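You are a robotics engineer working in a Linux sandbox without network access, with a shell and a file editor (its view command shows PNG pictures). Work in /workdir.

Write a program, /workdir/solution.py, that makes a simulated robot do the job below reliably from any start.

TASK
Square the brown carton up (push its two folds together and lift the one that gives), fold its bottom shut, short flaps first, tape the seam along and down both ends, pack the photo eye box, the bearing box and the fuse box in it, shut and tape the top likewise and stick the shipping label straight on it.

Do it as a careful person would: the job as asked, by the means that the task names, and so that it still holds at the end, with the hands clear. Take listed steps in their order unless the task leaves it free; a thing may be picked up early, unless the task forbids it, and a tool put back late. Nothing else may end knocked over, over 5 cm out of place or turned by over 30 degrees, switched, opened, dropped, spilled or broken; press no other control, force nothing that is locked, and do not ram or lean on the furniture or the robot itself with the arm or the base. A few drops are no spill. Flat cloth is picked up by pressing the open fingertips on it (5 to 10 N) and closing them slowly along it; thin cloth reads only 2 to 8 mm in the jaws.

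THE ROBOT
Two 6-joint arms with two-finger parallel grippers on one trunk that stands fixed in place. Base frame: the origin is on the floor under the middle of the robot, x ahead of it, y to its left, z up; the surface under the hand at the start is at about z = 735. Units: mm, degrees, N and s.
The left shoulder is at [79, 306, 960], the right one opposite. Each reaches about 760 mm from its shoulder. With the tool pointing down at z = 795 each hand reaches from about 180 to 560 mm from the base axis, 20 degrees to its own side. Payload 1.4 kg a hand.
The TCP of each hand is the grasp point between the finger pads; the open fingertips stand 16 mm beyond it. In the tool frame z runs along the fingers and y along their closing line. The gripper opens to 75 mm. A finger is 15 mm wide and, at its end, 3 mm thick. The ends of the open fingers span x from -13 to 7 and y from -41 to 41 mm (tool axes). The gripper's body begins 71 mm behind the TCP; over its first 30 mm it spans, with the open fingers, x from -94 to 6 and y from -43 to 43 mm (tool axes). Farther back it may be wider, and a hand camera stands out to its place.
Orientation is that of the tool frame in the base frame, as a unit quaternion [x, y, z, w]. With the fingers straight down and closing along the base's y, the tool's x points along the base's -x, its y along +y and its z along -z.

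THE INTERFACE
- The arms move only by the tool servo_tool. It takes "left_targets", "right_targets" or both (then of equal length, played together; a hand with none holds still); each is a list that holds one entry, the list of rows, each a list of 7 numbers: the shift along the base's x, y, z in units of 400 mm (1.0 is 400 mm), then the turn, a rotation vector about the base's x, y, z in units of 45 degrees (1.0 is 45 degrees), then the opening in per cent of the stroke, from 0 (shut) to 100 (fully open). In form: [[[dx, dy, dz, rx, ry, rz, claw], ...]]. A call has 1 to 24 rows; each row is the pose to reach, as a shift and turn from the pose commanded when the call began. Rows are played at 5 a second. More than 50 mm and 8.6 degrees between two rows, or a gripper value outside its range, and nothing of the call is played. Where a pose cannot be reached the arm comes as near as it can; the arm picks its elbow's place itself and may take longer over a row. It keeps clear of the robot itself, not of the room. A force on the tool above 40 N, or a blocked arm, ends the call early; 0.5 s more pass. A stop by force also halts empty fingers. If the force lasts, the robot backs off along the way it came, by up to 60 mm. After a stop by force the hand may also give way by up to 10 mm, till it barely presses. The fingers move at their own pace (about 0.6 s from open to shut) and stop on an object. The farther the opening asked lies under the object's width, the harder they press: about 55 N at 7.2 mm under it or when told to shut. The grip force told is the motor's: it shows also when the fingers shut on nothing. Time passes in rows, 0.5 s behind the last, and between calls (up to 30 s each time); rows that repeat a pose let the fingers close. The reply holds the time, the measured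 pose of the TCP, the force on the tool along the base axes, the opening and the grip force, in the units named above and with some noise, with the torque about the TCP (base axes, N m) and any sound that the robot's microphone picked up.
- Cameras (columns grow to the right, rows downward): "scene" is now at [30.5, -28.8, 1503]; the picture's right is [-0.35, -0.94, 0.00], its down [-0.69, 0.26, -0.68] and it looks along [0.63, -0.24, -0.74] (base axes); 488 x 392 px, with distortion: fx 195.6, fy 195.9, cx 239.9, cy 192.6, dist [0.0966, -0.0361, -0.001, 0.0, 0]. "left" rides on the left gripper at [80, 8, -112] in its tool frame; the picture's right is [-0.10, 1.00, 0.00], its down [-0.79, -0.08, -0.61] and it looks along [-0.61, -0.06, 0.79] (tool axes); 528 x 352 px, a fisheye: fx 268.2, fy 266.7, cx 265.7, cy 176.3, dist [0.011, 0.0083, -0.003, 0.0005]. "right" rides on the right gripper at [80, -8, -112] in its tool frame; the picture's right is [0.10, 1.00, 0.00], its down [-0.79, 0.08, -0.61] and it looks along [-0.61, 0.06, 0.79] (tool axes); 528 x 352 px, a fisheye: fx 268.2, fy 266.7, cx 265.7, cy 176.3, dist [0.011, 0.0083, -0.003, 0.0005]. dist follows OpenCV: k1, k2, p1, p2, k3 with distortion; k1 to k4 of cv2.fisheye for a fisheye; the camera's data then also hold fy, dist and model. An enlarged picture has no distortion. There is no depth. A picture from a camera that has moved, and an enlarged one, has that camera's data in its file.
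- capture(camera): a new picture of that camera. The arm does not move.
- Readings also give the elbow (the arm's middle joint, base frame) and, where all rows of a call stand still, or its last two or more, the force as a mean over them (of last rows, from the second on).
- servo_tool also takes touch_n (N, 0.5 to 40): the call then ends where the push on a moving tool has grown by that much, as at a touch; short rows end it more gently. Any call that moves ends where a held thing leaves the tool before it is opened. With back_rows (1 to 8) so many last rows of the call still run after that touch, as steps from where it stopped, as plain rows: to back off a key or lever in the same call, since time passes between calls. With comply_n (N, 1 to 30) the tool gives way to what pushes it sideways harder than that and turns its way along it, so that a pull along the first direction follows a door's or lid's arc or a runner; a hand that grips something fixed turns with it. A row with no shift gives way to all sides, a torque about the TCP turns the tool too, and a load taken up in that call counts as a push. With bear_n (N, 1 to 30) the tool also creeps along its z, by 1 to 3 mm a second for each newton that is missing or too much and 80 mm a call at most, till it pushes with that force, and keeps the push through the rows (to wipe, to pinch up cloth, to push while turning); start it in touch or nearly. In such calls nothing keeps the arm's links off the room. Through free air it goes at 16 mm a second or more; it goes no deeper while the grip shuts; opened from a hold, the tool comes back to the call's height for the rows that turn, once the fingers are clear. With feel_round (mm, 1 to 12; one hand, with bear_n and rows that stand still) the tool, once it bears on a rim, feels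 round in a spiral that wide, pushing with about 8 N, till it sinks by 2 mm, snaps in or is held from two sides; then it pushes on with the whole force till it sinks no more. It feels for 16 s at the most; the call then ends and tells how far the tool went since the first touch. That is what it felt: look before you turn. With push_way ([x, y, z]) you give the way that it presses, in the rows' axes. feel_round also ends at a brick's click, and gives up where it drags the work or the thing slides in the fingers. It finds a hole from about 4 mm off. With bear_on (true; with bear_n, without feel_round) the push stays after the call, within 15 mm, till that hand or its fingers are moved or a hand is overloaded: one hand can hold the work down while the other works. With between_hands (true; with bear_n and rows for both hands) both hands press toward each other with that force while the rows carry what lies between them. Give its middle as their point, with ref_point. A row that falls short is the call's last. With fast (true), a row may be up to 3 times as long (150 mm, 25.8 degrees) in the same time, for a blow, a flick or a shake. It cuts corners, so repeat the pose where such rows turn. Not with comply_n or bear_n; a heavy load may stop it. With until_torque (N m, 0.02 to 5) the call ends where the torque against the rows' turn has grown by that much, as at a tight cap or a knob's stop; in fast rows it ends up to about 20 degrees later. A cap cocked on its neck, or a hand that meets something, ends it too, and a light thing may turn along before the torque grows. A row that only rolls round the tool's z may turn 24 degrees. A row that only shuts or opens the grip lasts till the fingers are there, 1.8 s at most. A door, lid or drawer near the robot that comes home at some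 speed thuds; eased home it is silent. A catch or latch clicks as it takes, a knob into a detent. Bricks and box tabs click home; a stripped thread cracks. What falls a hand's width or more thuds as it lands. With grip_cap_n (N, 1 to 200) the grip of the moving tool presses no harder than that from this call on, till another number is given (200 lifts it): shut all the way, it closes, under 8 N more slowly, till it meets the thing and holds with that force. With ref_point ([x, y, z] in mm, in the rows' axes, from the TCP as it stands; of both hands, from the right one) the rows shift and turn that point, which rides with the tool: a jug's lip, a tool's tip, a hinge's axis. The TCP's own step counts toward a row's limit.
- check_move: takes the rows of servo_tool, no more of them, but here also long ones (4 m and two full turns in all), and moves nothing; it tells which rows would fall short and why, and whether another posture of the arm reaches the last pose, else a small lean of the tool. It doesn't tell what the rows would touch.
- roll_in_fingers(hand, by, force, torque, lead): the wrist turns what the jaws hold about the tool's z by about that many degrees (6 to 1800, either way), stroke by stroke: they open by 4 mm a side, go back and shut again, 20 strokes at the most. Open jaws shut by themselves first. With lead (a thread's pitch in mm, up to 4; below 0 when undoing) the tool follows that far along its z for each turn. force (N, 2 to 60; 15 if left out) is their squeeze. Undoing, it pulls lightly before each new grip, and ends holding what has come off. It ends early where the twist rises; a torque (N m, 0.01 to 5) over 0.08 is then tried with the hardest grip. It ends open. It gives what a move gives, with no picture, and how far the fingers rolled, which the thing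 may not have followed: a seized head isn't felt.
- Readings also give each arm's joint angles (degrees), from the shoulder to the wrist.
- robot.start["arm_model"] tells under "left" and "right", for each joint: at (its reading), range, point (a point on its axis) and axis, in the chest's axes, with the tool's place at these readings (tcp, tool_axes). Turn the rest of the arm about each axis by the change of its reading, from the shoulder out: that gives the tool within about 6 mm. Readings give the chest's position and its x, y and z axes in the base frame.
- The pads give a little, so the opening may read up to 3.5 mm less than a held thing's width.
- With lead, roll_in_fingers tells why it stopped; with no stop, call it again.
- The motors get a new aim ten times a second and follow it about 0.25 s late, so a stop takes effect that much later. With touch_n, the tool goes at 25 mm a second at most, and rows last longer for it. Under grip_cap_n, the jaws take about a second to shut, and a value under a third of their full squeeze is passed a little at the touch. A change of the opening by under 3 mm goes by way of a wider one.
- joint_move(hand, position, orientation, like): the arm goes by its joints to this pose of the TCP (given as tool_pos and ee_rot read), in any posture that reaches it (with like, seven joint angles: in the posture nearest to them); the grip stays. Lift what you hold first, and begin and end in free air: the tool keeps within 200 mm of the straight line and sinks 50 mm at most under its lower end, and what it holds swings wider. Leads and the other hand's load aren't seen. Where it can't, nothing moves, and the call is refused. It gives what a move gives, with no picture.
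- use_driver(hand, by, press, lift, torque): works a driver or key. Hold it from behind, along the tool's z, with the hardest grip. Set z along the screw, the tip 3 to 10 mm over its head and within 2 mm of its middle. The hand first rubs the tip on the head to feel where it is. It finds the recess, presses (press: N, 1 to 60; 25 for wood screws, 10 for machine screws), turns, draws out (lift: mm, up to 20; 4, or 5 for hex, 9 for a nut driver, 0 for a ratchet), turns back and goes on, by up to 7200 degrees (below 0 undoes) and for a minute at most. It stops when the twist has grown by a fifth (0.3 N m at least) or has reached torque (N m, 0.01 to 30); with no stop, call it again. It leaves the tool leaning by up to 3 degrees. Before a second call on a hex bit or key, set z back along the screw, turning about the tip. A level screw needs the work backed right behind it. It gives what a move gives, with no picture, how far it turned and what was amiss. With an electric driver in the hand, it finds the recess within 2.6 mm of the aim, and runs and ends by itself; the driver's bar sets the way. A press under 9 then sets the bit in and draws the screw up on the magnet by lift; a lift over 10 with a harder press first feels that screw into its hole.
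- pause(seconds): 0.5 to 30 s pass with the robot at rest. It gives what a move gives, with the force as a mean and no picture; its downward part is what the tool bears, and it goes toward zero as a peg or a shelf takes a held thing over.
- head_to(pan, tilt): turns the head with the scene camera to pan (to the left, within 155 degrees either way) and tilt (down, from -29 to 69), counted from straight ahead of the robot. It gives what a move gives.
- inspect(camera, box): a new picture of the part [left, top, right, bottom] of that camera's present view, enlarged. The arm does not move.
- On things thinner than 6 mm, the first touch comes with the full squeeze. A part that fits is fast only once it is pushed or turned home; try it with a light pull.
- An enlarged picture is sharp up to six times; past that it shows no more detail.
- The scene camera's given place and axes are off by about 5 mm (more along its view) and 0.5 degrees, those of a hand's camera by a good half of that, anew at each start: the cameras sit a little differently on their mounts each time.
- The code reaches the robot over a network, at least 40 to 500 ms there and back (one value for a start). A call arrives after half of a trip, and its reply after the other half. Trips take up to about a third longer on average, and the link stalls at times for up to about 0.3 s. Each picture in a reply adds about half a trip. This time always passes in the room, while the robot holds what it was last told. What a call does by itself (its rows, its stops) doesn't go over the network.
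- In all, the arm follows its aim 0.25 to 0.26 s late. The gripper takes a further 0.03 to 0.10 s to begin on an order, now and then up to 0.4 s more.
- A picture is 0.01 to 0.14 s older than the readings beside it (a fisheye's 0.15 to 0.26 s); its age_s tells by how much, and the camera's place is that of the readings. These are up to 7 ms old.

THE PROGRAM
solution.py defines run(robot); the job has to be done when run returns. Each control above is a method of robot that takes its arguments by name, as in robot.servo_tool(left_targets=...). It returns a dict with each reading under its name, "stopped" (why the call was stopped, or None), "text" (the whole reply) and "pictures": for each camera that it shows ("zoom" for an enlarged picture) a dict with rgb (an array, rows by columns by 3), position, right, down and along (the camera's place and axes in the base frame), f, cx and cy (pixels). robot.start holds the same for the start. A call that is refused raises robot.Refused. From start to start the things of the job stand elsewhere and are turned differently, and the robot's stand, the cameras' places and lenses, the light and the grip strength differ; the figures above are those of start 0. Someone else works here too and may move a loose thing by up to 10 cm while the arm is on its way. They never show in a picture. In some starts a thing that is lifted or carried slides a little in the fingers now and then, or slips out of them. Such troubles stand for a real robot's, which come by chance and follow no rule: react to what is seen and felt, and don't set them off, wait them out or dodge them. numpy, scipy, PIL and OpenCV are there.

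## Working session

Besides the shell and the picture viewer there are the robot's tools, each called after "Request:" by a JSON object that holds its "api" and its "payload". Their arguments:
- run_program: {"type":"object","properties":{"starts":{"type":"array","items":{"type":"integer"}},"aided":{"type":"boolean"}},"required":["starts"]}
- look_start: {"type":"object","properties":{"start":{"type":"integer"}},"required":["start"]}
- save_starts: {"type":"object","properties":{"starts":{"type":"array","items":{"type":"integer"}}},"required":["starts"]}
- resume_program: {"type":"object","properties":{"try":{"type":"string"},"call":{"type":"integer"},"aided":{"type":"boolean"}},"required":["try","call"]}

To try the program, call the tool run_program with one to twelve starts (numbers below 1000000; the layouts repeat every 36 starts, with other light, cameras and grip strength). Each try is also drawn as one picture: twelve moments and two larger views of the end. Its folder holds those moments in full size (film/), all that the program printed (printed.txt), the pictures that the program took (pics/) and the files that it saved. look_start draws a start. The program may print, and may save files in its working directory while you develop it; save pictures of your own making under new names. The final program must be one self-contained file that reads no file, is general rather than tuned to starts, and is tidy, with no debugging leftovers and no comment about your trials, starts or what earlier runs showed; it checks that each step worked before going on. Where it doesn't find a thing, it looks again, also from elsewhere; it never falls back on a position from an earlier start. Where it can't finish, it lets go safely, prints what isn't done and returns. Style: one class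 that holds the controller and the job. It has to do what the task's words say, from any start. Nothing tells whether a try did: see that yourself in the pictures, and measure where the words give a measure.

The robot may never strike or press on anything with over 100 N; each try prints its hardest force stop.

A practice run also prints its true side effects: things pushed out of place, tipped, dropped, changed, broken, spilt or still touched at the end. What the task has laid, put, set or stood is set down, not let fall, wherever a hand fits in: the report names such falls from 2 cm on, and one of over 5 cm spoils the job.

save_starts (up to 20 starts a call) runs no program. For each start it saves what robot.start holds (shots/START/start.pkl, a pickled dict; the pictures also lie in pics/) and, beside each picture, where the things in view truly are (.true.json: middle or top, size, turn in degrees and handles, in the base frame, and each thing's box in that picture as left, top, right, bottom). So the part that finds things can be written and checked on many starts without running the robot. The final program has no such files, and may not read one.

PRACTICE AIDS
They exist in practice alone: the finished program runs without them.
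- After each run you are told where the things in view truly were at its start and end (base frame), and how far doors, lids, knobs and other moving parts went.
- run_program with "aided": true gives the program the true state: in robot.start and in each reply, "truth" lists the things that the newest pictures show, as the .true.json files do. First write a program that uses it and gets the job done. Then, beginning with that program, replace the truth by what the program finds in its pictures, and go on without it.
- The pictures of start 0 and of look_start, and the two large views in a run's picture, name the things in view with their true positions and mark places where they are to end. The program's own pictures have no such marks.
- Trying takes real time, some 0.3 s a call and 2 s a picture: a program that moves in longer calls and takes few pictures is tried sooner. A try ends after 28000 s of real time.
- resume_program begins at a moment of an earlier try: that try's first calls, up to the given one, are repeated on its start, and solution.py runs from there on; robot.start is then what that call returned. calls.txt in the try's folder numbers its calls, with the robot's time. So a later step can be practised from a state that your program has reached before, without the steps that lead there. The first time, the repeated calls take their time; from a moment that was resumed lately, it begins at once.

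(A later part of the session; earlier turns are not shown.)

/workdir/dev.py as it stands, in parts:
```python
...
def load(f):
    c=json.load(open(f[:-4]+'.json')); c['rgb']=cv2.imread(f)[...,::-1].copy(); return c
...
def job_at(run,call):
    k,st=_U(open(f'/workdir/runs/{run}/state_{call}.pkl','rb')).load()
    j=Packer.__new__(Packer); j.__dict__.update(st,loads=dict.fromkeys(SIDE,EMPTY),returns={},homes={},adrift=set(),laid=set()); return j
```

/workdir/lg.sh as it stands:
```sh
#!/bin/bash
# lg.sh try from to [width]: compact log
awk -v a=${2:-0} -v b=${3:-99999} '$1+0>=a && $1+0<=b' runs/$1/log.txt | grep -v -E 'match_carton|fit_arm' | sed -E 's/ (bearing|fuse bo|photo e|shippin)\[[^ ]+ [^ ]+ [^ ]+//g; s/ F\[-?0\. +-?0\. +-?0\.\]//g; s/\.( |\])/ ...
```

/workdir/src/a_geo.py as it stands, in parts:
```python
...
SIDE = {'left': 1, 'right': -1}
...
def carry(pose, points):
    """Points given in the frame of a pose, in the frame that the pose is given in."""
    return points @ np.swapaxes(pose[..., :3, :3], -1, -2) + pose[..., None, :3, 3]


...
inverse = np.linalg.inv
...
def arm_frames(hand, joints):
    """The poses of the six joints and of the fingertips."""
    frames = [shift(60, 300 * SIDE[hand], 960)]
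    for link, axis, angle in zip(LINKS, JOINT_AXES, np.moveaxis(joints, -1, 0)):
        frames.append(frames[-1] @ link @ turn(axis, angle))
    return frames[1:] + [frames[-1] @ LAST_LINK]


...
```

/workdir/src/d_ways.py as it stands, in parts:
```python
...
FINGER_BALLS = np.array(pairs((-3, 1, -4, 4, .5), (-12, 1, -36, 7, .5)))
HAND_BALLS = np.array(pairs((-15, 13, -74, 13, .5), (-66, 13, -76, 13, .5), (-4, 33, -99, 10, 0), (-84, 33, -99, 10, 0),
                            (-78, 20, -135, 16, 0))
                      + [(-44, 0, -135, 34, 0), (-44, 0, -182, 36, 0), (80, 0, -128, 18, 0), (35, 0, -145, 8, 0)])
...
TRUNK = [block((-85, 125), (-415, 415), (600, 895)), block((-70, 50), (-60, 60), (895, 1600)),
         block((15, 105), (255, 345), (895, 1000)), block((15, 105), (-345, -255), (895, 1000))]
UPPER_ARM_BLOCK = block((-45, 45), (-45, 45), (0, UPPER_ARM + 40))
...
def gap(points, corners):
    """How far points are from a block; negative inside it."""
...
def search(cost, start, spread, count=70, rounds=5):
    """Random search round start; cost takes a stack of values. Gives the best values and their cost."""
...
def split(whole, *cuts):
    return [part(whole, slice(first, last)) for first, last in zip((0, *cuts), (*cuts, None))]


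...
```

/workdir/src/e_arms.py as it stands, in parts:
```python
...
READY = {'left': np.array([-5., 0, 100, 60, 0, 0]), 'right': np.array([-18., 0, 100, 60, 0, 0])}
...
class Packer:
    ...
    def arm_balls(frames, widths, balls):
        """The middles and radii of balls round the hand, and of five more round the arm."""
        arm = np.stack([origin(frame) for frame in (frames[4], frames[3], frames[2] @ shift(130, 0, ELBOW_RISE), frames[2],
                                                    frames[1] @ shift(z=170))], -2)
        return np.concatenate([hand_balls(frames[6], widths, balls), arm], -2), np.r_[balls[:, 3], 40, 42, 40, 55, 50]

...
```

Request:
{"api": "run_program", "payload": {"starts": [0,1,2,3,4,5,6,7], "aided": true}}

```text
start 0: the program ran to its end; ended at 38 s after 442 calls; force stops 0; side effects: none; picture: runs/043_start0/film.png
truly, at the start (base frame, mm): brown carton middle [459.0, -256.0, 737.0], turned -82.0 degrees; photo eye box middle [545.0, 32.0, 754.0], turned -91.0 degrees; brown carton inside top [415.0, -262.0, 813.0], turned -82.0 degrees; bearing box middle [413.0, -49.0, 750.0], turned 57.0 degrees; fuse box middle [400.0, 49.0, 748.0], turned 165.0 degrees; shipping label middle [682.0, -18.0, 810.0], turned -58.0 degrees; brown carton front bottom flap middle [371.0, -268.0, 737.0], turned to 0.0 degrees (shut 90.0, open 0.0); brown carton back bottom flap middle [392.0, -416.0, 746.0], turned to 0.0 degrees (shut 90.0, open 0.0); brown carton left bottom flap middle [370.0, -233.0, 743.0], turned to 0.0 degrees (shut 90.0, open 0.0); brown carton back wall middle [480.0, -404.0, 746.0], turned to 178.0 degrees (shut 90.0, open 0.0); brown carton left wall middle [455.0, -221.0, 743.0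], turned to 2.0 degrees (shut 90.0, open 0.0); brown carton front top flap middle [547.0, -244.0, 737.0], turned to 0.0 degrees (shut 90.0, open 0.0); brown carton back top flap middle [568.0, -392.0, 746.0], turned to 0.0 degrees (shut 90.0, open 0.0); brown carton left top flap middle [539.0, -209.0, 743.0], turned to 0.0 degrees (shut 90.0, open 0.0); red tape gun middle [474.0, -583.0, 764.0], turned 12.0 degrees
truly, at the end (base frame, mm): brown carton middle [459.0, -256.0, 737.0], turned -82.0 degrees; photo eye box middle [545.0, 32.0, 754.0], turned -91.0 degrees; brown carton inside top [415.0, -262.0, 813.0], turned -82.0 degrees; bearing box middle [413.0, -49.0, 750.0], turned 57.0 degrees; fuse box middle [400.0, 49.0, 748.0], turned 165.0 degrees; shipping label middle [682.0, -18.0, 810.0], turned -58.0 degrees; brown carton back bottom flap middle [392.0, -416.0, 746.0], turned to 0.0 degrees (shut 90.0, open 0.0); brown carton back wall middle [480.0, -404.0, 746.0], turned to 178.0 degrees (shut 90.0, open 0.0); brown carton front bottom flap middle [371.0, -268.0, 737.0], turned to 0.0 degrees (shut 90.0, open 0.0); brown carton left bottom flap middle [370.0, -233.0, 743.0], turned to 0.0 degrees (shut 90.0, open 0.0); brown carton left wall middle [455.0, -221.0, 743.0], turned to 2.0 degrees (shut 90.0, open 0.0); brown carton back top flap middle [568.0, -392.0, 746.0], turned to 0.0 degrees (shut 90.0, open 0.0); red tape gun middle [474.0, -583.0, 764.0], turned 12.0 degrees; brown carton front top flap middle [547.0, -244.0, 737.0], turned to 0.0 degrees (shut 90.0, open 0.0); brown carton left top flap middle [539.0, -209.0, 743.0], turned to 0.0 degrees (shut 90.0, open 0.0)
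truly, parts that move: brown carton front bottom flap turns from 90 (shut) to 0 (open) degrees: 0 at the start, 0 to 0 on the way, 0 at the end; brown carton back bottom flap turns from 90 (shut) to 0 (open) degrees: 0 at the start, 0 to 0 on the way, 0 at the end; brown carton left bottom flap turns from 90 (shut) to 0 (open) degrees: 0 at the start, 0 to 0 on the way, 0 at the end; brown carton back wall turns from 90 (shut) to 0 (open) degrees: 178 at the start, 178 to 178 on the way, 178 at the end; brown carton left wall turns from 90 (shut) to 0 (open) degrees: 2 at the start, 2 to 2 on the way, 2 at the end; brown carton front top flap turns from 90 (shut) to 0 (open) degrees: 0 at the start, 0 to 0 on the way, 0 at the end; brown carton back top flap turns from 90 (shut) to 0 (open) degrees: 0 at the start, 0 to 0 on the way, 0 at the end; brown carton left top flap turns from 90 (shut) to 0 (open) degrees: 0 at the start, 0 to 0 on the way, 0 at the end

start 1: the program ran to its end; ended at 230 s after 442 calls; force stops 0; side effects: none; picture: runs/043_start1/film.png
truly, at the start (base frame, mm): brown carton middle [337.0, -237.0, 737.0], turned -68.0 degrees; photo eye box middle [316.0, 56.0, 754.0], turned -19.0 degrees; brown carton inside top [296.0, -254.0, 813.0], turned -68.0 degrees; bearing box middle [434.0, 218.0, 750.0], turned 107.0 degrees; fuse box middle [563.0, -106.0, 748.0], turned -180.0 degrees; shipping label middle [568.0, 33.0, 810.0], turned -68.0 degrees; brown carton left wall middle [324.0, -204.0, 743.0], turned to 2.0 degrees (shut 90.0, open 0.0); brown carton front bottom flap middle [255.0, -270.0, 737.0], turned to 0.0 degrees (shut 90.0, open 0.0); brown carton back wall middle [394.0, -375.0,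 746.0], turned to 178.0 degrees (shut 90.0, open 0.0); brown carton front top flap middle [420.0, -203.0, 737.0], turned to 0.0 degrees (shut 90.0, open 0.0); brown carton left bottom flap middle [245.0, -236.0, 743.0], turned to 0.0 degrees (shut 90.0, open 0.0); brown carton left top flap middle [403.0, -172.0, 743.0], turned to 0.0 degrees (shut 90.0, open 0.0); brown carton back bottom flap middle [312.0, -409.0, 746.0], turned to 0.0 degrees (shut 90.0, open 0.0); brown carton back top flap middle [476.0, -342.0, 746.0], turned to 0.0 degrees (shut 90.0, open 0.0); carton leaflet middle [652.0, -434.0, 868.0], turned -89.0 degrees; label feeder middle [592.0, 43.0, 772.0], turned -68.0 degrees
truly, at the end (base frame, mm): brown carton middle [337.0, -237.0, 737.0], turned -68.0 degrees; photo eye box middle [316.0, 56.0, 754.0], turned -19.0 degrees; brown carton inside top [296.0, -254.0, 813.0], turned -68.0 degrees; bearing box middle [434.0, 218.0, 750.0], turned 107.0 degrees; fuse box middle [563.0, -106.0, 748.0], turned -180.0 degrees; shipping label middle [568.0, 33.0, 810.0], turned -68.0 degrees; brown carton back wall middle [394.0, -375.0, 746.0], turned to 178.0 degrees (shut 90.0, open 0.0); brown carton back bottom flap middle [312.0, -409.0, 746.0], turned to 0.0 degrees (shut 90.0, open 0.0); brown carton back top flap middle [476.0, -342.0, 746.0], turned to 0.0 degrees (shut 90.0, open 0.0); brown carton front bottom flap middle [255.0, -270.0, 737.0], turned to 0.0 degrees (shut 90.0, open 0.0); brown carton left bottom flap middle [245.0, -236.0, 743.0], turned to 0.0 degrees (shut 90.0, open 0.0); brown carton left wall middle [324.0, -204.0, 743.0], turned to 2.0 degrees (shut 90.0, open 0.0); red tape gun middle [371.0, -626.0, 764.0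], turned 3.0 degrees; brown carton front top flap middle [420.0, -203.0, 737.0], turned to 0.0 degrees (shut 90.0, open 0.0); brown carton left top flap middle [403.0, -172.0, 743.0], turned to 0.0 degrees (shut 90.0, open 0.0); carton leaflet middle [652.0, -434.0, 868.0], turned -89.0 degrees
truly, parts that move: brown carton left wall turns from 90 (shut) to 0 (open) degrees: 2 at the start, 2 to 2 on the way, 2 at the end; brown carton front bottom flap turns from 90 (shut) to 0 (open) degrees: 0 at the start, 0 to 0 on the way, 0 at the end; brown carton back wall turns from 90 (shut) to 0 (open) degrees: 178 at the start, 178 to 178 on the way, 178 at the end; brown carton front top flap turns from 90 (shut) to 0 (open) degrees: 0 at the start, 0 to 0 on the way, 0 at the end; brown carton left bottom flap turns from 90 (shut) to 0 (open) degrees: 0 at the start, 0 to 0 on the way, 0 at the end; brown carton left top flap turns from 90 (shut) to 0 (open) degrees: 0 at the start, 0 to 0 on the way, 0 at the end; brown carton back bottom flap turns from 90 (shut) to 0 (open) degrees: 0 at the start, 0 to 0 on the way, 0 at the end; brown carton back top flap turns from 90 (shut) to 0 (open) degrees: 0 at the start, 0 to 0 on the way, 0 at the end

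start 2: the program ran to its end; ended at 166 s after 442 calls; force stops 0; side effects: none; picture: runs/043_start2/film.png
truly, at the start (base frame, mm): brown carton middle [452.0, -105.0, 737.0], turned -106.0 degrees; photo eye box middle [467.0, 216.0, 754.0], turned 10.0 degrees; brown carton inside top [409.0, -93.0, 813.0], turned -106.0 degrees; bearing box middle [478.0, 68.0, 750.0], turned 49.0 degrees; fuse box middle [434.0, 335.0, 748.0], turned -135.0 degrees; shipping label middle [680.0, 175.0, 810.0], turned -120.0 degrees; brown carton front bottom flap middle [367.0, -81.0, 737.0], turned to 0.0 degrees (shut 90.0, open 0.0); brown carton left bottom flap middle [380.0, -48.0, 743.0], turned to 0.0 degrees (shut 90.0, open 0.0); brown carton back bottom flap middle [325.0, -225.0, 746.0], turned to 0.0 degrees (shut 90.0, open 0.0); brown carton left wall middle [462.0, -71.0, 743.0], turned to 2.0 degrees (shut 90.0, open 0.0); brown carton back wall middle [411.0, -249.0, 746.0], turned to 178.0 degrees (shut 90.0, open 0.0); brown carton left top flap middle [544.0, -95.0, 743.0], turned to 0.0 degrees (shut 90.0, open 0.0); brown carton front top flap middle [538.0, -130.0, 737.0], turned to 0.0 degrees (shut 90.0, open 0.0); brown carton back top flap middle [496.0, -274.0, 746.0], turned to 0.0 degrees (shut 90.0, open 0.0); label feeder middle [702.0, 162.0, 772.0], turned -120.0 degrees
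truly, at the end (base frame, mm): brown carton middle [452.0, -105.0, 737.0], turned -106.0 degrees; photo eye box middle [467.0, 216.0, 754.0], turned 10.0 degrees; brown carton inside top [409.0, -93.0, 813.0], turned -106.0 degrees; bearing box middle [478.0, 68.0, 750.0], turned 49.0 degrees; fuse box middle [434.0, 335.0, 748.0], turned -135.0 degrees; shipping label middle [680.0, 175.0, 810.0], turned -120.0 degrees; brown carton right wall middle [401.0, -283.0, 739.0], turned to 2.0 degrees (shut 90.0, open 0.0); brown carton right bottom flap middle [319.0, -259.0, 739.0], turned to -0.0 degrees (shut 90.0, open 0.0); brown carton back wall middle [411.0, -249.0, 746.0], turned to 178.0 degrees (shut 90.0, open 0.0); brown carton back bottom flap middle [325.0, -225.0, 746.0], turned to 0.0 degrees (shut 90.0, open 0.0); red tape gun middle [506.0, -518.0, 764.0], turned 7.0 degrees; brown carton back top flap middle [496.0, -274.0, 746.0], turned to 0.0 degrees (shut 90.0, open 0.0); brown carton front bottom flap middle [367.0, -81.0, 737.0], turned to 0.0 degrees (shut 90.0, open 0.0); brown carton front top flap middle [538.0, -130.0, 737.0], turned to 0.0 degrees (shut 90.0, open 0.0); brown carton left wall middle [462.0, -71.0, 743.0], turned to 2.0 degrees (shut 90.0, open 0.0); brown carton left bottom flap middle [380.0, -48.0, 743.0], turned to 0.0 degrees (shut 90.0, open 0.0)
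truly, parts that move: brown carton front bottom flap turns from 90 (shut) to 0 (open) degrees: 0 at the start, 0 to 0 on the way, 0 at the end; brown carton left bottom flap turns from 90 (shut) to 0 (open) degrees: 0 at the start, 0 to 0 on the way, 0 at the end; brown carton back bottom flap turns from 90 (shut) to 0 (open) degrees: 0 at the start, 0 to 0 on the way, 0 at the end; brown carton left wall turns from 90 (shut) to 0 (open) degrees: 2 at the start, 2 to 2 on the way, 2 at the end; brown carton back wall turns from 90 (shut) to 0 (open) degrees: 178 at the start, 178 to 178 on the way, 178 at the end; brown carton left top flap turns from 90 (shut) to 0 (open) degrees: 0 at the start, 0 to 0 on the way, 0 at the end; brown carton front top flap turns from 90 (shut) to 0 (open) degrees: 0 at the start, 0 to 0 on the way, 0 at the end; brown carton back top flap turns from 90 (shut) to 0 (open) degrees: 0 at the start, 0 to 0 on the way, 0 at the end

start 3: the program ran to its end; ended at 75 s after 442 calls; force stops 0; side effects: none; picture: runs/043_start3/film.png
truly, at the start (base frame, mm): brown carton middle [487.0, -222.0, 737.0], turned -78.0 degrees; photo eye box middle [314.0, -3.0, 754.0], turned -90.0 degrees; brown carton inside top [443.0, -231.0, 813.0], turned -78.0 degrees; bearing box middle [404.0, -13.0, 750.0], turned -138.0 degrees; fuse box middle [547.0, 15.0, 748.0], turned 91.0 degrees; shipping label middle [638.0, -34.0, 810.0], turned -92.0 degrees; brown carton left bottom flap middle [397.0, -205.0, 743.0], turned to 0.0 degrees (shut 90.0, open 0.0); brown carton front bottom flap middle [400.0, -240.0, 737.0], turned to 0.0 degrees (shut 90.0, open 0.0); brown carton left wall middle [480.0, -188.0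, 743.0], turned to 2.0 degrees (shut 90.0, open 0.0); brown carton back bottom flap middle [430.0, -387.0, 746.0], turned to 0.0 degrees (shut 90.0, open 0.0); brown carton back wall middle [517.0, -369.0, 746.0], turned to 178.0 degrees (shut 90.0, open 0.0); brown carton left top flap middle [563.0, -171.0, 743.0], turned to 0.0 degrees (shut 90.0, open 0.0); brown carton front top flap middle [574.0, -204.0, 737.0], turned to 0.0 degrees (shut 90.0, open 0.0); label feeder middle [664.0, -35.0, 772.0], turned -92.0 degrees; brown carton back top flap middle [604.0, -351.0, 746.0], turned to 0.0 degrees (shut 90.0, open 0.0)
truly, at the end (base frame, mm): brown carton middle [487.0, -222.0, 737.0], turned -78.0 degrees; photo eye box middle [314.0, -3.0, 754.0], turned -90.0 degrees; brown carton inside top [443.0, -231.0, 813.0], turned -78.0 degrees; bearing box middle [404.0, -13.0, 750.0], turned -138.0 degrees; fuse box middle [547.0, 15.0, 748.0], turned 91.0 degrees; shipping label middle [638.0, -34.0, 810.0], turned -92.0 degrees; brown carton back bottom flap middle [430.0, -387.0, 746.0], turned to 0.0 degrees (shut 90.0, open 0.0); brown carton back wall middle [517.0, -369.0, 746.0], turned to 178.0 degrees (shut 90.0, open 0.0); brown carton front bottom flap middle [400.0, -240.0, 737.0], turned to 0.0 degrees (shut 90.0, open 0.0); brown carton left bottom flap middle [397.0, -205.0, 743.0], turned to 0.0 degrees (shut 90.0, open 0.0); brown carton left wall middle [480.0, -188.0, 743.0], turned to 2.0 degrees (shut 90.0, open 0.0); brown carton back top flap middle [604.0, -351.0, 746.0], turned to 0.0 degrees (shut 90.0, open 0.0); brown carton front top flap middle [574.0, -204.0, 737.0], turned to 0.0 degrees (shut 90.0, open 0.0); red tape gun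 middle [521.0, -668.0, 764.0], turned 13.0 degrees; brown carton left top flap middle [563.0, -171.0, 743.0], turned to 0.0 degrees (shut 90.0, open 0.0)
truly, parts that move: brown carton left bottom flap turns from 90 (shut) to 0 (open) degrees: 0 at the start, 0 to 0 on the way, 0 at the end; brown carton front bottom flap turns from 90 (shut) to 0 (open) degrees: 0 at the start, 0 to 0 on the way, 0 at the end; brown carton left wall turns from 90 (shut) to 0 (open) degrees: 2 at the start, 2 to 2 on the way, 2 at the end; brown carton back bottom flap turns from 90 (shut) to 0 (open) degrees: 0 at the start, 0 to 0 on the way, 0 at the end; brown carton back wall turns from 90 (shut) to 0 (open) degrees: 178 at the start, 178 to 178 on the way, 178 at the end; brown carton left top flap turns from 90 (shut) to 0 (open) degrees: 0 at the start, 0 to 0 on the way, 0 at the end; brown carton front top flap turns from 90 (shut) to 0 (open) degrees: 0 at the start, 0 to 0 on the way, 0 at the end; brown carton back top flap turns from 90 (shut) to 0 (open) degrees: 0 at the start, 0 to 0 on the way, 0 at the end

start 4: the program ran to its end; ended at 57 s after 442 calls; force stops 0; side effects: none; picture: runs/043_start4/film.png
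truly, at the start (base frame, mm): brown carton middle [483.0, -238.0, 737.0], turned -92.0 degrees; photo eye box middle [459.0, -36.0, 754.0], turned 130.0 degrees; brown carton inside top [438.0, -236.0, 813.0], turned -92.0 degrees; bearing box middle [617.0, 7.0, 750.0], turned -5.0 degrees; fuse box middle [641.0, 113.0, 748.0], turned 56.0 degrees; shipping label middle [745.0, -105.0, 810.0], turned -71.0 degrees; brown carton front bottom flap middle [394.0, -234.0, 737.0], turned to 0.0 degrees (shut 90.0, open 0.0); brown carton back bottom flap middle [388.0, -384.0, 746.0], turned to 0.0 degrees (shut 90.0, open 0.0); brown carton left bottom flap middle [399.0, -200.0, 743.0], turned to 0.0 degrees (shut 90.0, open 0.0); brown carton left wall middle [484.0, -203.0, 743.0], turned to 2.0 degrees (shut 90.0, open 0.0); brown carton back wall middle [477.0, -388.0, 746.0], turned to 178.0 degrees (shut 90.0, open 0.0); brown carton front top flap middle [572.0, -241.0, 737.0], turned to 0.0 degrees (shut 90.0, open 0.0); brown carton left top flap middle [569.0, -206.0, 743.0], turned to 0.0 degrees (shut 90.0, open 0.0); brown carton back top flap middle [566.0, -391.0, 746.0], turned to 0.0 degrees (shut 90.0, open 0.0)
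truly, at the end (base frame, mm): brown carton middle [483.0, -238.0, 737.0], turned -92.0 degrees; photo eye box middle [459.0, -36.0, 754.0], turned 130.0 degrees; brown carton inside top [438.0, -236.0, 813.0], turned -92.0 degrees; bearing box middle [617.0, 7.0, 750.0], turned -5.0 degrees; fuse box middle [641.0, 113.0, 748.0], turned 56.0 degrees; shipping label middle [745.0, -105.0, 810.0], turned -71.0 degrees; brown carton back bottom flap middle [388.0, -384.0, 746.0], turned to 0.0 degrees (shut 90.0, open 0.0); brown carton back wall middle [477.0, -388.0, 746.0], turned to 178.0 degrees (shut 90.0, open 0.0); brown carton front bottom flap middle [394.0, -234.0, 737.0], turned to 0.0 degrees (shut 90.0, open 0.0); brown carton left bottom flap middle [399.0, -200.0, 743.0], turned to 0.0 degrees (shut 90.0, open 0.0); brown carton back top flap middle [566.0, -391.0, 746.0], turned to 0.0 degrees (shut 90.0, open 0.0); brown carton left wall middle [484.0, -203.0, 743.0], turned to 2.0 degrees (shut 90.0, open 0.0); brown carton front top flap middle [572.0, -241.0, 737.0], turned to 0.0 degrees (shut 90.0, open 0.0); brown carton left top flap middle [569.0, -206.0, 743.0], turned to 0.0 degrees (shut 90.0, open 0.0); red tape gun middle [625.0, -616.0, 764.0], turned 25.0 degrees
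truly, parts that move: brown carton front bottom flap turns from 90 (shut) to 0 (open) degrees: 0 at the start, 0 to 0 on the way, 0 at the end; brown carton back bottom flap turns from 90 (shut) to 0 (open) degrees: 0 at the start, 0 to 0 on the way, 0 at the end; brown carton left bottom flap turns from 90 (shut) to 0 (open) degrees: 0 at the start, 0 to 0 on the way, 0 at the end; brown carton left wall turns from 90 (shut) to 0 (open) degrees: 2 at the start, 2 to 2 on the way, 2 at the end; brown carton back wall turns from 90 (shut) to 0 (open) degrees: 178 at the start, 178 to 178 on the way, 178 at the end; brown carton front top flap turns from 90 (shut) to 0 (open) degrees: 0 at the start, 0 to 0 on the way, 0 at the end; brown carton left top flap turns from 90 (shut) to 0 (open) degrees: 0 at the start, 0 to 0 on the way, 0 at the end; brown carton back top flap turns from 90 (shut) to 0 (open) degrees: 0 at the start, 0 to 0 on the way, 0 at the end

start 5: the program ran to its end; ended at 146 s after 442 calls; force stops 0; side effects: none; picture: runs/043_start5/film.png
truly, at the start (base frame, mm): photo eye box middle [316.0, 145.0, 754.0], turned -156.0 degrees; brown carton inside top [409.0, -192.0, 813.0], turned -87.0 degrees; bearing box middle [392.0, -16.0, 750.0], turned 7.0 degrees; fuse box middle [335.0, 261.0, 748.0], turned 106.0 degrees; shipping label middle [576.0, 67.0, 810.0], turned -94.0 degrees; brown carton front bottom flap middle [365.0, -194.0, 737.0], turned to 0.0 degrees (shut 90.0, open 0.0); brown carton left bottom flap middle [367.0, -159.0, 743.0], turned to 0.0 degrees (shut 90.0, open 0.0); brown carton back bottom flap middle [374.0, -344.0, 746.0], turned to 0.0 degrees (shut 90.0, open 0.0); brown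 carton left wall middle [452.0, -154.0, 743.0], turned to 2.0 degrees (shut 90.0, open 0.0); brown carton back wall middle [462.0, -339.0, 746.0], turned to 178.0 degrees (shut 90.0, open 0.0); brown carton left top flap middle [537.0, -149.0, 743.0], turned to 0.0 degrees (shut 90.0, open 0.0); brown carton front top flap middle [543.0, -184.0, 737.0], turned to 0.0 degrees (shut 90.0, open 0.0); brown carton back top flap middle [551.0, -334.0, 746.0], turned to 0.0 degrees (shut 90.0, open 0.0); label feeder middle [602.0, 65.0, 772.0], turned -94.0 degrees; red tape gun middle [466.0, -577.0, 764.0], turned 34.0 degrees; carton leaflet middle [753.0, -242.0, 868.0], turned -93.0 degrees
truly, at the end (base frame, mm): photo eye box middle [316.0, 145.0, 754.0], turned -156.0 degrees; brown carton inside top [409.0, -192.0, 813.0], turned -87.0 degrees; bearing box middle [392.0, -16.0, 750.0], turned 7.0 degrees; fuse box middle [335.0, 261.0, 748.0], turned 106.0 degrees; shipping label middle [576.0, 67.0, 810.0], turned -94.0 degrees; brown carton back bottom flap middle [374.0, -344.0, 746.0], turned to 0.0 degrees (shut 90.0, open 0.0); brown carton back wall middle [462.0, -339.0, 746.0], turned to 178.0 degrees (shut 90.0, open 0.0); red tape gun middle [466.0, -577.0, 764.0], turned 34.0 degrees; brown carton back top flap middle [551.0, -334.0, 746.0], turned to 0.0 degrees (shut 90.0, open 0.0); brown carton front bottom flap middle [365.0, -194.0, 737.0], turned to 0.0 degrees (shut 90.0, open 0.0); brown carton left bottom flap middle [367.0, -159.0, 743.0], turned to 0.0 degrees (shut 90.0, open 0.0); brown carton left wall middle [452.0, -154.0, 743.0], turned to 2.0 degrees (shut 90.0, open 0.0); brown carton front top flap middle [543.0, -184.0,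 737.0], turned to 0.0 degrees (shut 90.0, open 0.0); brown carton left top flap middle [537.0, -149.0, 743.0], turned to 0.0 degrees (shut 90.0, open 0.0)
truly, parts that move: brown carton front bottom flap turns from 90 (shut) to 0 (open) degrees: 0 at the start, 0 to 0 on the way, 0 at the end; brown carton left bottom flap turns from 90 (shut) to 0 (open) degrees: 0 at the start, 0 to 0 on the way, 0 at the end; brown carton back bottom flap turns from 90 (shut) to 0 (open) degrees: 0 at the start, 0 to 0 on the way, 0 at the end; brown carton left wall turns from 90 (shut) to 0 (open) degrees: 2 at the start, 2 to 2 on the way, 2 at the end; brown carton back wall turns from 90 (shut) to 0 (open) degrees: 178 at the start, 178 to 178 on the way, 178 at the end; brown carton left top flap turns from 90 (shut) to 0 (open) degrees: 0 at the start, 0 to 0 on the way, 0 at the end; brown carton front top flap turns from 90 (shut) to 0 (open) degrees: 0 at the start, 0 to 0 on the way, 0 at the end; brown carton back top flap turns from 90 (shut) to 0 (open) degrees: 0 at the start, 0 to 0 on the way, 0 at the end

start 6: the program ran to its end; ended at 86 s after 442 calls; force stops 0; side effects: none; picture: runs/043_start6/film.png
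truly, at the start (base frame, mm): photo eye box middle [433.0, 25.0, 754.0], turned -134.0 degrees; brown carton inside top [463.0, -178.0, 813.0], turned -78.0 degrees; bearing box middle [464.0, 181.0, 750.0], turned -98.0 degrees; fuse box middle [579.0, 40.0, 748.0], turned 132.0 degrees; shipping label middle [743.0, 64.0, 810.0], turned -67.0 degrees; brown carton left bottom flap middle [416.0, -152.0, 743.0], turned to 0.0 degrees (shut 90.0, open 0.0); brown carton front bottom flap middle [419.0, -187.0, 737.0], turned to 0.0 degrees (shut 90.0, open 0.0); brown carton left wall middle [499.0, -134.0, 743.0], turned to 2.0 degrees (shut 90.0, open 0.0); brown carton back bottom flap middle [451.0, -334.0, 746.0], turned to 0.0 degrees (shut 90.0, open 0.0); brown carton left top flap middle [582.0, -116.0, 743.0], turned to 0.0 degrees (shut 90.0, open 0.0); brown carton back wall middle [538.0, -315.0, 746.0], turned to 178.0 degrees (shut 90.0, open 0.0); brown carton front top flap middle [593.0, -149.0, 737.0], turned to 0.0 degrees (shut 90.0, open 0.0); brown carton back top flap middle [625.0, -296.0, 746.0], turned to 0.0 degrees (shut 90.0, open 0.0)
truly, at the end (base frame, mm): photo eye box middle [433.0, 25.0, 754.0], turned -134.0 degrees; brown carton inside top [463.0, -178.0, 813.0], turned -78.0 degrees; bearing box middle [464.0, 181.0, 750.0], turned -98.0 degrees; fuse box middle [579.0, 40.0, 748.0], turned 132.0 degrees; shipping label middle [743.0, 64.0, 810.0], turned -67.0 degrees; brown carton back bottom flap middle [451.0, -334.0, 746.0], turned to 0.0 degrees (shut 90.0, open 0.0); brown carton back wall middle [538.0, -315.0, 746.0], turned to 178.0 degrees (shut 90.0, open 0.0); brown carton front bottom flap middle [419.0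, -187.0, 737.0], turned to 0.0 degrees (shut 90.0, open 0.0); brown carton left bottom flap middle [416.0, -152.0, 743.0], turned to 0.0 degrees (shut 90.0, open 0.0); brown carton back top flap middle [625.0, -296.0, 746.0], turned to 0.0 degrees (shut 90.0, open 0.0); red tape gun middle [611.0, -530.0, 764.0], turned 1.0 degrees; brown carton left wall middle [499.0, -134.0, 743.0], turned to 2.0 degrees (shut 90.0, open 0.0); brown carton front top flap middle [593.0, -149.0, 737.0], turned to 0.0 degrees (shut 90.0, open 0.0); brown carton left top flap middle [582.0, -116.0, 743.0], turned to 0.0 degrees (shut 90.0, open 0.0)
truly, parts that move: brown carton left bottom flap turns from 90 (shut) to 0 (open) degrees: 0 at the start, 0 to 0 on the way, 0 at the end; brown carton front bottom flap turns from 90 (shut) to 0 (open) degrees: 0 at the start, 0 to 0 on the way, 0 at the end; brown carton left wall turns from 90 (shut) to 0 (open) degrees: 2 at the start, 2 to 2 on the way, 2 at the end; brown carton back bottom flap turns from 90 (shut) to 0 (open) degrees: 0 at the start, 0 to 0 on the way, 0 at the end; brown carton left top flap turns from 90 (shut) to 0 (open) degrees: 0 at the start, 0 to 0 on the way, 0 at the end; brown carton back wall turns from 90 (shut) to 0 (open) degrees: 178 at the start, 178 to 178 on the way, 178 at the end; brown carton front top flap turns from 90 (shut) to 0 (open) degrees: 0 at the start, 0 to 0 on the way, 0 at the end; brown carton back top flap turns from 90 (shut) to 0 (open) degrees: 0 at the start, 0 to 0 on the way, 0 at the end

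start 7: the program ran to its end; ended at 72 s after 442 calls; force stops 0; side effects: none; picture: runs/043_start7/film.png
truly, at the start (base frame, mm): brown carton middle [349.0, -143.0, 737.0], turned -81.0 degrees; photo eye box middle [323.0, 62.0, 754.0], turned -114.0 degrees; brown carton inside top [305.0, -150.0, 813.0], turned -81.0 degrees; bearing box middle [483.0, 72.0, 750.0], turned 107.0 degrees; fuse box middle [555.0, -36.0, 748.0], turned 63.0 degrees; shipping label middle [594.0, 111.0, 810.0], turned -71.0 degrees; brown carton back wall middle [372.0, -291.0, 746.0], turned to 178.0 degrees (shut 90.0, open 0.0); brown carton back bottom flap middle [285.0, -305.0, 746.0], turned to 0.0 degrees (shut 90.0, open 0.0); brown carton front bottom flap middle [261.0, -157.0, 737.0], turned to 0.0 degrees (shut 90.0, open 0.0); brown carton left wall middle [343.0, -109.0, 743.0], turned to 2.0 degrees (shut 90.0, open 0.0); brown carton left bottom flap middle [259.0, -122.0, 743.0], turned to 0.0 degrees (shut 90.0, open 0.0); brown carton back top flap middle [460.0, -277.0, 746.0], turned to 0.0 degrees (shut 90.0, open 0.0); brown carton front top flap middle [437.0, -129.0, 737.0], turned to 0.0 degrees (shut 90.0, open 0.0); brown carton left top flap middle [427.0, -95.0, 743.0], turned to 0.0 degrees (shut 90.0, open 0.0); carton leaflet middle [731.0, -196.0, 868.0], turned -91.0 degrees
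truly, at the end (base frame, mm): brown carton middle [349.0, -143.0, 737.0], turned -81.0 degrees; photo eye box middle [323.0, 62.0, 754.0], turned -114.0 degrees; brown carton inside top [305.0, -150.0, 813.0], turned -81.0 degrees; bearing box middle [483.0, 72.0, 750.0], turned 107.0 degrees; fuse box middle [555.0, -36.0, 748.0], turned 63.0 degrees; shipping label middle [594.0, 111.0, 810.0], turned -71.0 degrees; brown carton back wall middle [372.0, -291.0, 746.0], turned to 178.0 degrees (shut 90.0, open 0.0); brown carton back bottom flap middle [285.0, -305.0, 746.0], turned to 0.0 degrees (shut 90.0, open 0.0); brown carton back top flap middle [460.0, -277.0, 746.0], turned to 0.0 degrees (shut 90.0, open 0.0); red tape gun middle [440.0, -634.0, 764.0], turned 2.0 degrees; brown carton front bottom flap middle [261.0, -157.0, 737.0], turned to 0.0 degrees (shut 90.0, open 0.0); brown carton front top flap middle [437.0, -129.0, 737.0], turned to 0.0 degrees (shut 90.0, open 0.0); brown carton left wall middle [343.0, -109.0, 743.0], turned to 2.0 degrees (shut 90.0, open 0.0); brown carton left bottom flap middle [259.0, -122.0, 743.0], turned to 0.0 degrees (shut 90.0, open 0.0); brown carton left top flap middle [427.0, -95.0, 743.0], turned to 0.0 degrees (shut 90.0, open 0.0)
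truly, parts that move: brown carton back wall turns from 90 (shut) to 0 (open) degrees: 178 at the start, 178 to 178 on the way, 178 at the end; brown carton back bottom flap turns from 90 (shut) to 0 (open) degrees: 0 at the start, 0 to 0 on the way, 0 at the end; brown carton front bottom flap turns from 90 (shut) to 0 (open) degrees: 0 at the start, 0 to 0 on the way, 0 at the end; brown carton left wall turns from 90 (shut) to 0 (open) degrees: 2 at the start, 2 to 2 on the way, 2 at the end; brown carton left bottom flap turns from 90 (shut) to 0 (open) degrees: 0 at the start, 0 to 0 on the way, 0 at the end; brown carton back top flap turns from 90 (shut) to 0 (open) degrees: 0 at the start, 0 to 0 on the way, 0 at the end; brown carton front top flap turns from 90 (shut) to 0 (open) degrees: 0 at the start, 0 to 0 on the way, 0 at the end; brown carton left top flap turns from 90 (shut) to 0 (open) degrees: 0 at the start, 0 to 0 on the way, 0 at the end
```

```bash
cd /workdir
cat > t5.py <<'E'
from dev import *
import collections
D=[d for f in glob.glob('runs/043_start*/body.pkl') for d in pickle.load(open(f,'rb'))]
print(len(D))
c=collections.Counter(re.sub(r'[-\d.]+','N',t)[:150] for _,_,t in D)
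for t,n in c.most_common(6): print(n,t)
print([t for _,_,t in D if 'body' in t][3][:700])
print(collections.Counter(r for _,_,t in D for r in re.findall(r'row \d+: ([^;)]+)',t)).most_common(8))
E
python t5.py
```

```text
3520
2639 every row is in reach
117 left hand would fall short: row N, N, N (row N: the arm would meet the robot's body; short by N mm and N degrees; no clear posture reaches the last po
99 right hand would fall short: row N, N (row N: the arm would meet the robot's body; short by N mm and N degrees; no clear posture reaches the last pose
95 left hand would fall short: row N, N (row N: the arm would meet the robot's body; short by N mm and N degrees; no clear posture reaches the last pose 
94 right hand would fall short: row N, N, N (row N: the arm would meet the robot's body; short by N mm and N degrees; no clear posture reaches the last p
68 right hand would fall short: row N (row N: the arm would meet the robot's body; short by N mm and N degrees; no clear posture reaches the last pose fr
left hand would fall short: row 16 (row 16: the arm would meet the robot's body; short by 4.0 mm and 1.0 degrees; no clear posture reaches the last pose from here; it does with the tool turned by [11.0, 9.0, -5.0] degrees about the base axes)
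[("the arm would meet the robot's body", 751), ('joint 6 at its end (1 is at the shoulder', 67), ('the arm would meet the other arm', 20), ('joint 4 at its end (1 is at the shoulder', 17), ("the arm can't take that pose from this posture", 11), ('the arm is stretched', 9), ('joint 3 at its end (1 is at the shoulder', 4), ('joint 3, 6 at its end (1 is at the shoulder', 1)]
```

```bash
cd /workdir && cat > t5.py <<'E'
from dev import *
import collections
D=[d for f in glob.glob('runs/043_start*/body.pkl') for d in pickle.load(open(f,'rb'))]
j=job_at('042_start27',102)
S={h:([],[],[]) for h in SIDE}
for hand,path,t in D:
    m=re.search(r'fall short: row ([\d, ]+)\(row (\d+): ([^;]+); short by ([\d.]+)',t)
    if not m:
        S[hand][0].extend(path[-3:]); S[hand][1].extend([0]*3); S[hand][2].extend([0]*3); continue
    k=int(m[2])-1
    if 'body' in m[3]:
        S[hand][0].append(path[k]); S[hand][1].append(1); S[hand][2].append(float(m[4]))
        if k>1: S[hand][0].append(path[k-2]); S[hand][1].append(0); S[hand][2].append(0)
    elif 'other' in m[3]: pass
G=[];Y_=[];Q=[];SH=[];H=[]
for h in SIDE:
    q=np.array(S[h][0]); fr=arm_frames(h,q); m,r=j.arm_balls(fr,np.zeros(len(q)),np.vstack([FINGER_BALLS,HAND_BALLS]))
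    g=np.array([gap(carry(inverse(fr[1]),m),UPPER_ARM_BLOCK),*(gap(m,c) for c in TRUNK)])-r
    G.append(g.transpose(1,0,2)); Y_+=S[h][1]; SH+=S[h][2]; Q.append(q); H+=[h]*len(q)
G=np.concatenate(G); Y_=np.array(Y_); Q=np.concatenate(Q); SH=np.array(SH); H=np.array(H)
pickle.dump((Q,Y_,SH,H),open('v/body.pkl','wb'))
print(G.shape,Y_.sum())
print('least margin among OK samples (0.3 percentile): rows=blocks, cols=balls'); 
ok=np.percentile(G[Y_==0],.15,axis=0); print(ok.round().astype(int))
rel=G-ok; bad=rel[Y_==1].reshape(Y_.sum(),-1)
print('bad: rel min percentiles',np.percentile(bad.min(1),[5,25,50,75,90,97]))
print(collections.Counter(map(lambda k: tuple(map(int,np.unravel_index(k,ok.shape))),bad.argmin(1))).most_common(14))
old=G[:,:,:-5].min((1,2)); 
for lo in range(-20,120,10):
    s=(old>=lo)&(old<lo+10); print(lo,s.sum(),Y_[s].sum(),end=' | ')
E
python t5.py
```

```text
(9419, 5, 23) 751
least margin among OK samples (0.3 percentile): rows=blocks, cols=balls
[[ 44  44  32  32  15  20  31  32   5  10  20  21  30  30  17  17 -10  13  13  12  -5 -95 -95]
 [  7   8  13  14  18  20   6   0  16  18   7  -1  19  18  11   7 -11  23   3  15  59  50  29]
 [ 82  81  73  72  54  53  19  22  36  42   5   6   7   1  12  -3  -5  27  -7 -10  -7  -6  35]
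 [ 40  39  42  42  31  32  41  41  19  15  27  30  35  35  20  13   3  22   9  19  66 117  29]
 [ 37  38  38  38  26  29  33  37  15  18  28  25  34  34  25  18   6  31  14  17  71 118  30]]
bad: rel min percentiles [-17.9  -0.1   0.    0.    0.    0. ]
[((0, 22), 489), ((0, 21), 74), ((1, 9), 17), ((1, 19), 14), ((1, 10), 12), ((1, 5), 11), ((1, 13), 9), ((1, 20), 9), ((4, 16), 9), ((3, 16), 8), ((1, 8), 8), ((1, 17), 7), ((0, 17), 6), ((3, 6), 5)]
-20 82 21 | -10 337 95 | 0 596 107 | 10 900 122 | 20 1146 179 | 30 1272 160 | 40 1378 49 | 50 1407 7 | 60 758 5 | 70 370 4 | 80 271 1 | 90 217 0 | 100 178 0 | 110 141 0 | 
```

```bash
cd /workdir && cat > t5.py <<'E'
from dev import *
from scipy.optimize import minimize
Q,Y_,SH,H=pickle.load(open('v/body.pkl','rb'))
j=job_at('042_start27',102)
M=[];U=[]
for h in SIDE:
    q=Q[H==h]; fr=arm_frames(h,q); m,r=j.arm_balls(fr,np.zeros(len(q)),np.vstack([FINGER_BALLS,HAND_BALLS]))
    U.append(carry(inverse(fr[1]),m)); M.append(m*(1,SIDE[h],1))
M=np.concatenate(M);U=np.concatenate(U)
def sd(P,lo,hi):
    b=np.maximum(lo-P,P-hi); return np.sqrt((np.maximum(b,0)**2).sum(-1))+np.minimum(b.max(-1),0)
grp=np.array([0]*4+[1]*4+[2]*6+[3,3,4,5,6,6,7,8,9])
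names='px py pz cx cy bx by bz ux0 ux1 uy'.split()
p0=np.r_[125,415,895,50,60,105,45,1000,45,45,45,np.zeros(10)]
def parts(p):
    rr=r+p[11:][grp]; A=np.array
    g=[sd(M,A([-85,-p[1],600]),A([p[0],p[1],p[2]]))-rr, sd(M,A([-70,-p[4],895]),A([p[3],p[4],1600]))-rr,
       (sd(M,A([120-p[5],300-p[6],895]),A([p[5],300+p[6],p[7]]))-rr)[:,:-2],(sd(U,A([-p[8],-p[10],0]),A([p[9],p[10],304]))-rr)[:,:-3]]
    return g
def margin(p): return np.min([g.min(1) for g in parts(p)],0)
def loss(p):
    m=margin(p); z=np.where(Y_==1,m,-m)/3
    return (np.log1p(np.log1p(np.exp(np.clip(z,-30,30))))*np.where(Y_==1,4,1)).sum()+((p-p0)**2).sum()/150
p=p0.copy(); p[11:]+=15
res=minimize(loss,p,method='Powell',options=dict(maxfev=2500,xtol=.1)); p=res.x
print(dict(zip(names,p.round())),p[11:].round(),res.fun)
m=margin(p)
for lo in range(-20,60,5):
    s=(m>=lo)&(m<lo+5); print(lo,s.sum(),Y_[s].sum(),end=' | ')
print(); G=parts(p)
import collections
print(collections.Counter((b,int(grp[G[b][i].argmin()])) for i in np.nonzero(Y_)[0] for b in [int(np.argmin([g[i].min() for g in G]))]).most_common(12))
for i in np.nonzero((Y_==1)&(m>18))[0][:14]: print(H[i],Q[i].round(),SH[i],[(g[i].min().round(),g[i].argmin()) for g in G])
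E
time python t5.py | sed 's/np.float64//g; s/np.int64//g'
```

```text
{'px': (157.0), 'py': (425.0), 'pz': (850.0), 'cx': (18.0), 'cy': (41.0), 'bx': (113.0), 'by': (33.0), 'bz': (973.0), 'ux0': (45.0), 'ux1': (33.0), 'uy': (25.0)} [14. 23. 10.  3. 12.  0. 11. -0. -2. -0.] 1245.2568422140223
-20 109 84 | -15 262 211 | -10 298 207 | -5 415 158 | 0 473 36 | 5 567 5 | 10 657 3 | 15 635 4 | 20 648 0 | 25 617 1 | 30 591 0 | 35 532 1 | 40 510 1 | 45 525 0 | 50 421 0 | 55 399 0 | 
[((0, 0), 250), ((0, 1), 165), ((0, 4), 134), ((0, 2), 67), ((2, 4), 39), ((0, 6), 38), ((3, 4), 25), ((2, 2), 14), ((2, 1), 6), ((3, 2), 6), ((1, 2), 2), ((2, 6), 1)]
left [-64.  88.  65. -53. -54.  96.] 24.0 [((26.0), (6)), ((103.0), (22)), ((306.0), (20)), ((149.0), (19))]
left [-91. -31. 149.  65.  24.  95.] 4.0 [((35.0), (0)), ((82.0), (19)), ((30.0), (11)), ((19.0), (11))]
left [ 65.  10. 132.  80. -20. -99.] 3.0 [((40.0), (7)), ((259.0), (22)), ((46.0), (6)), ((46.0), (6))]
right [ 62. -11. 131.  80.  -1. -97.] 5.0 [((44.0), (1)), ((97.0), (11)), ((54.0), (4)), ((52.0), (6))]
real	3m10.144s
user	2m48.308s
sys	0m20.820s
```

```bash
cd /workdir
for s in 25 30 19 8 16 12 27 3; do awk '/==== (4|7|8) /{on=1} /==== (5|9) /{on=0} on&&/match_carton/{printf "%s ", $NF} on&&/measure:/{printf "(%s) ", $5} on&&/====/{printf "| "}' runs/042_start$s/log.txt; echo; done; ./lg.sh 042_start3 416 432 260; ls runs/042_start3/film runs/042_start3/pics | tail -8 | tr '\n' ' '; cat src/b_see.py | sed -n '/^def agreement/,/^def climb/p'
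```

```text
| 0.97 0.16 (0) 0.84 0.31 (0) | 0.87 0.51 (0) 0.65 0.45 (0) | 0.63 0.48 (0) 0.52 0.52 (1) | 0.55 0.56 (1) 
| 0.96 0.36 (0) 0.94 0.38 (0) | 0.89 0.59 (0) 0.69 0.42 (0) | 0.68 0.46 (0) 0.74 0.60 (0) 
| 0.77 0.32 (0) 0.95 0.58 (0) | 0.92 0.58 (0) 0.58 0.39 (0) | 0.56 0.38 (0) 0.83 0.62 (0) 
| 0.87 0.19 (0) 0.86 0.34 (0) | 0.84 0.51 (0) 0.48 0.42 (0) | 0.48 0.39 (0) 0.90 0.59 (0) 
| 0.94 0.21 (0) 0.86 0.32 (0) | 0.84 0.28 (0) 0.60 0.33 (0) | 0.58 0.32 (0) 0.91 0.24 (0) 
| 0.86 0.21 (0) 0.69 0.37 (0) | 0.79 0.53 (0) 0.56 0.46 (0) | 0.55 0.35 (0) 0.92 0.60 (0) 
| 0.75 0.34 (0) 0.89 0.44 (0) | 0.82 0.41 (0) 0.50 0.32 (0) | 0.50 0.29 (0) 0.73 0.19 (0) 
| 0.93 0.26 (0) 0.92 0.57 (0) | 0.90 0.60 (0) 0.65 0.44 (0) | 0.65 0.51 (0) 0.81 0.59 (0) 
 416 1073 63 ==== 14 fold the long flaps and tape the seam of the top
 417 1073 64 measure: 3 [374 -152 6.6] Bw=93 bbf=90 brown c[363, -85, 787]y6t90 btf=53 fbf=90 ftf=53 lbf=90 ltf=92 lw=87 rtf=90 rw=87
 419 1078 64 refind: tape gun [538 -680.8 5.8] true ([571.0, -133.0, 971.0], 21.0, 95)
 419 1078 64 gun grip [-34.7 -18 -14.3] tilt 40
 419 1078 65 shove [374 -152 6.6] -> [406.1 16.8 11.6]
 422 1090 66 l [363 -56 789] e[-1 1 0] w48 | r [385 -248 789] e[2 -4 4] w48
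 423 1093 66 l [365 -73 789] e[-1 1 1] F[1 -7 0] w48 | r [383 -231 789] e[2 -1 6] F[-1 7 0] w48
 424 1096 66 STOP servo_tool stopped in row 12 (right hand): the force on the tool passed its limit at 40 N (the readin [35, 28, 0, 151, -58, 67, -46] [-1, 49, 0, 114, 6, 30, 69]
 426 1098 66 let_go RuntimeError: stopped in row 12 (right hand): the force on the tool passed its limit at 40 N
 427 1100 66 l [380 41 845] e[-1 1 -2] w60
 428 1103 66 r [413 -123 938] e[-1 1 -1] w60
471_zoom.json 471_zoom.png 473_zoom.json 473_zoom.png 487_zoom.json 487_zoom.png 488_scene.json 488_scene.png def agreement(view, shape):
    """Pixels of the right colour under a shape, less a share for those of a wrong one."""
    total = 0
    for colour in {colour for colour, _ in shape}:
        mask = paint(view, [part for part in shape if part[0] == colour])
        total += (cv2.mean(tint(view, colour), mask)[0] - .35) * cv2.countNonZero(mask)
    return total


def climb(score, start, steps, halvings=3):
```

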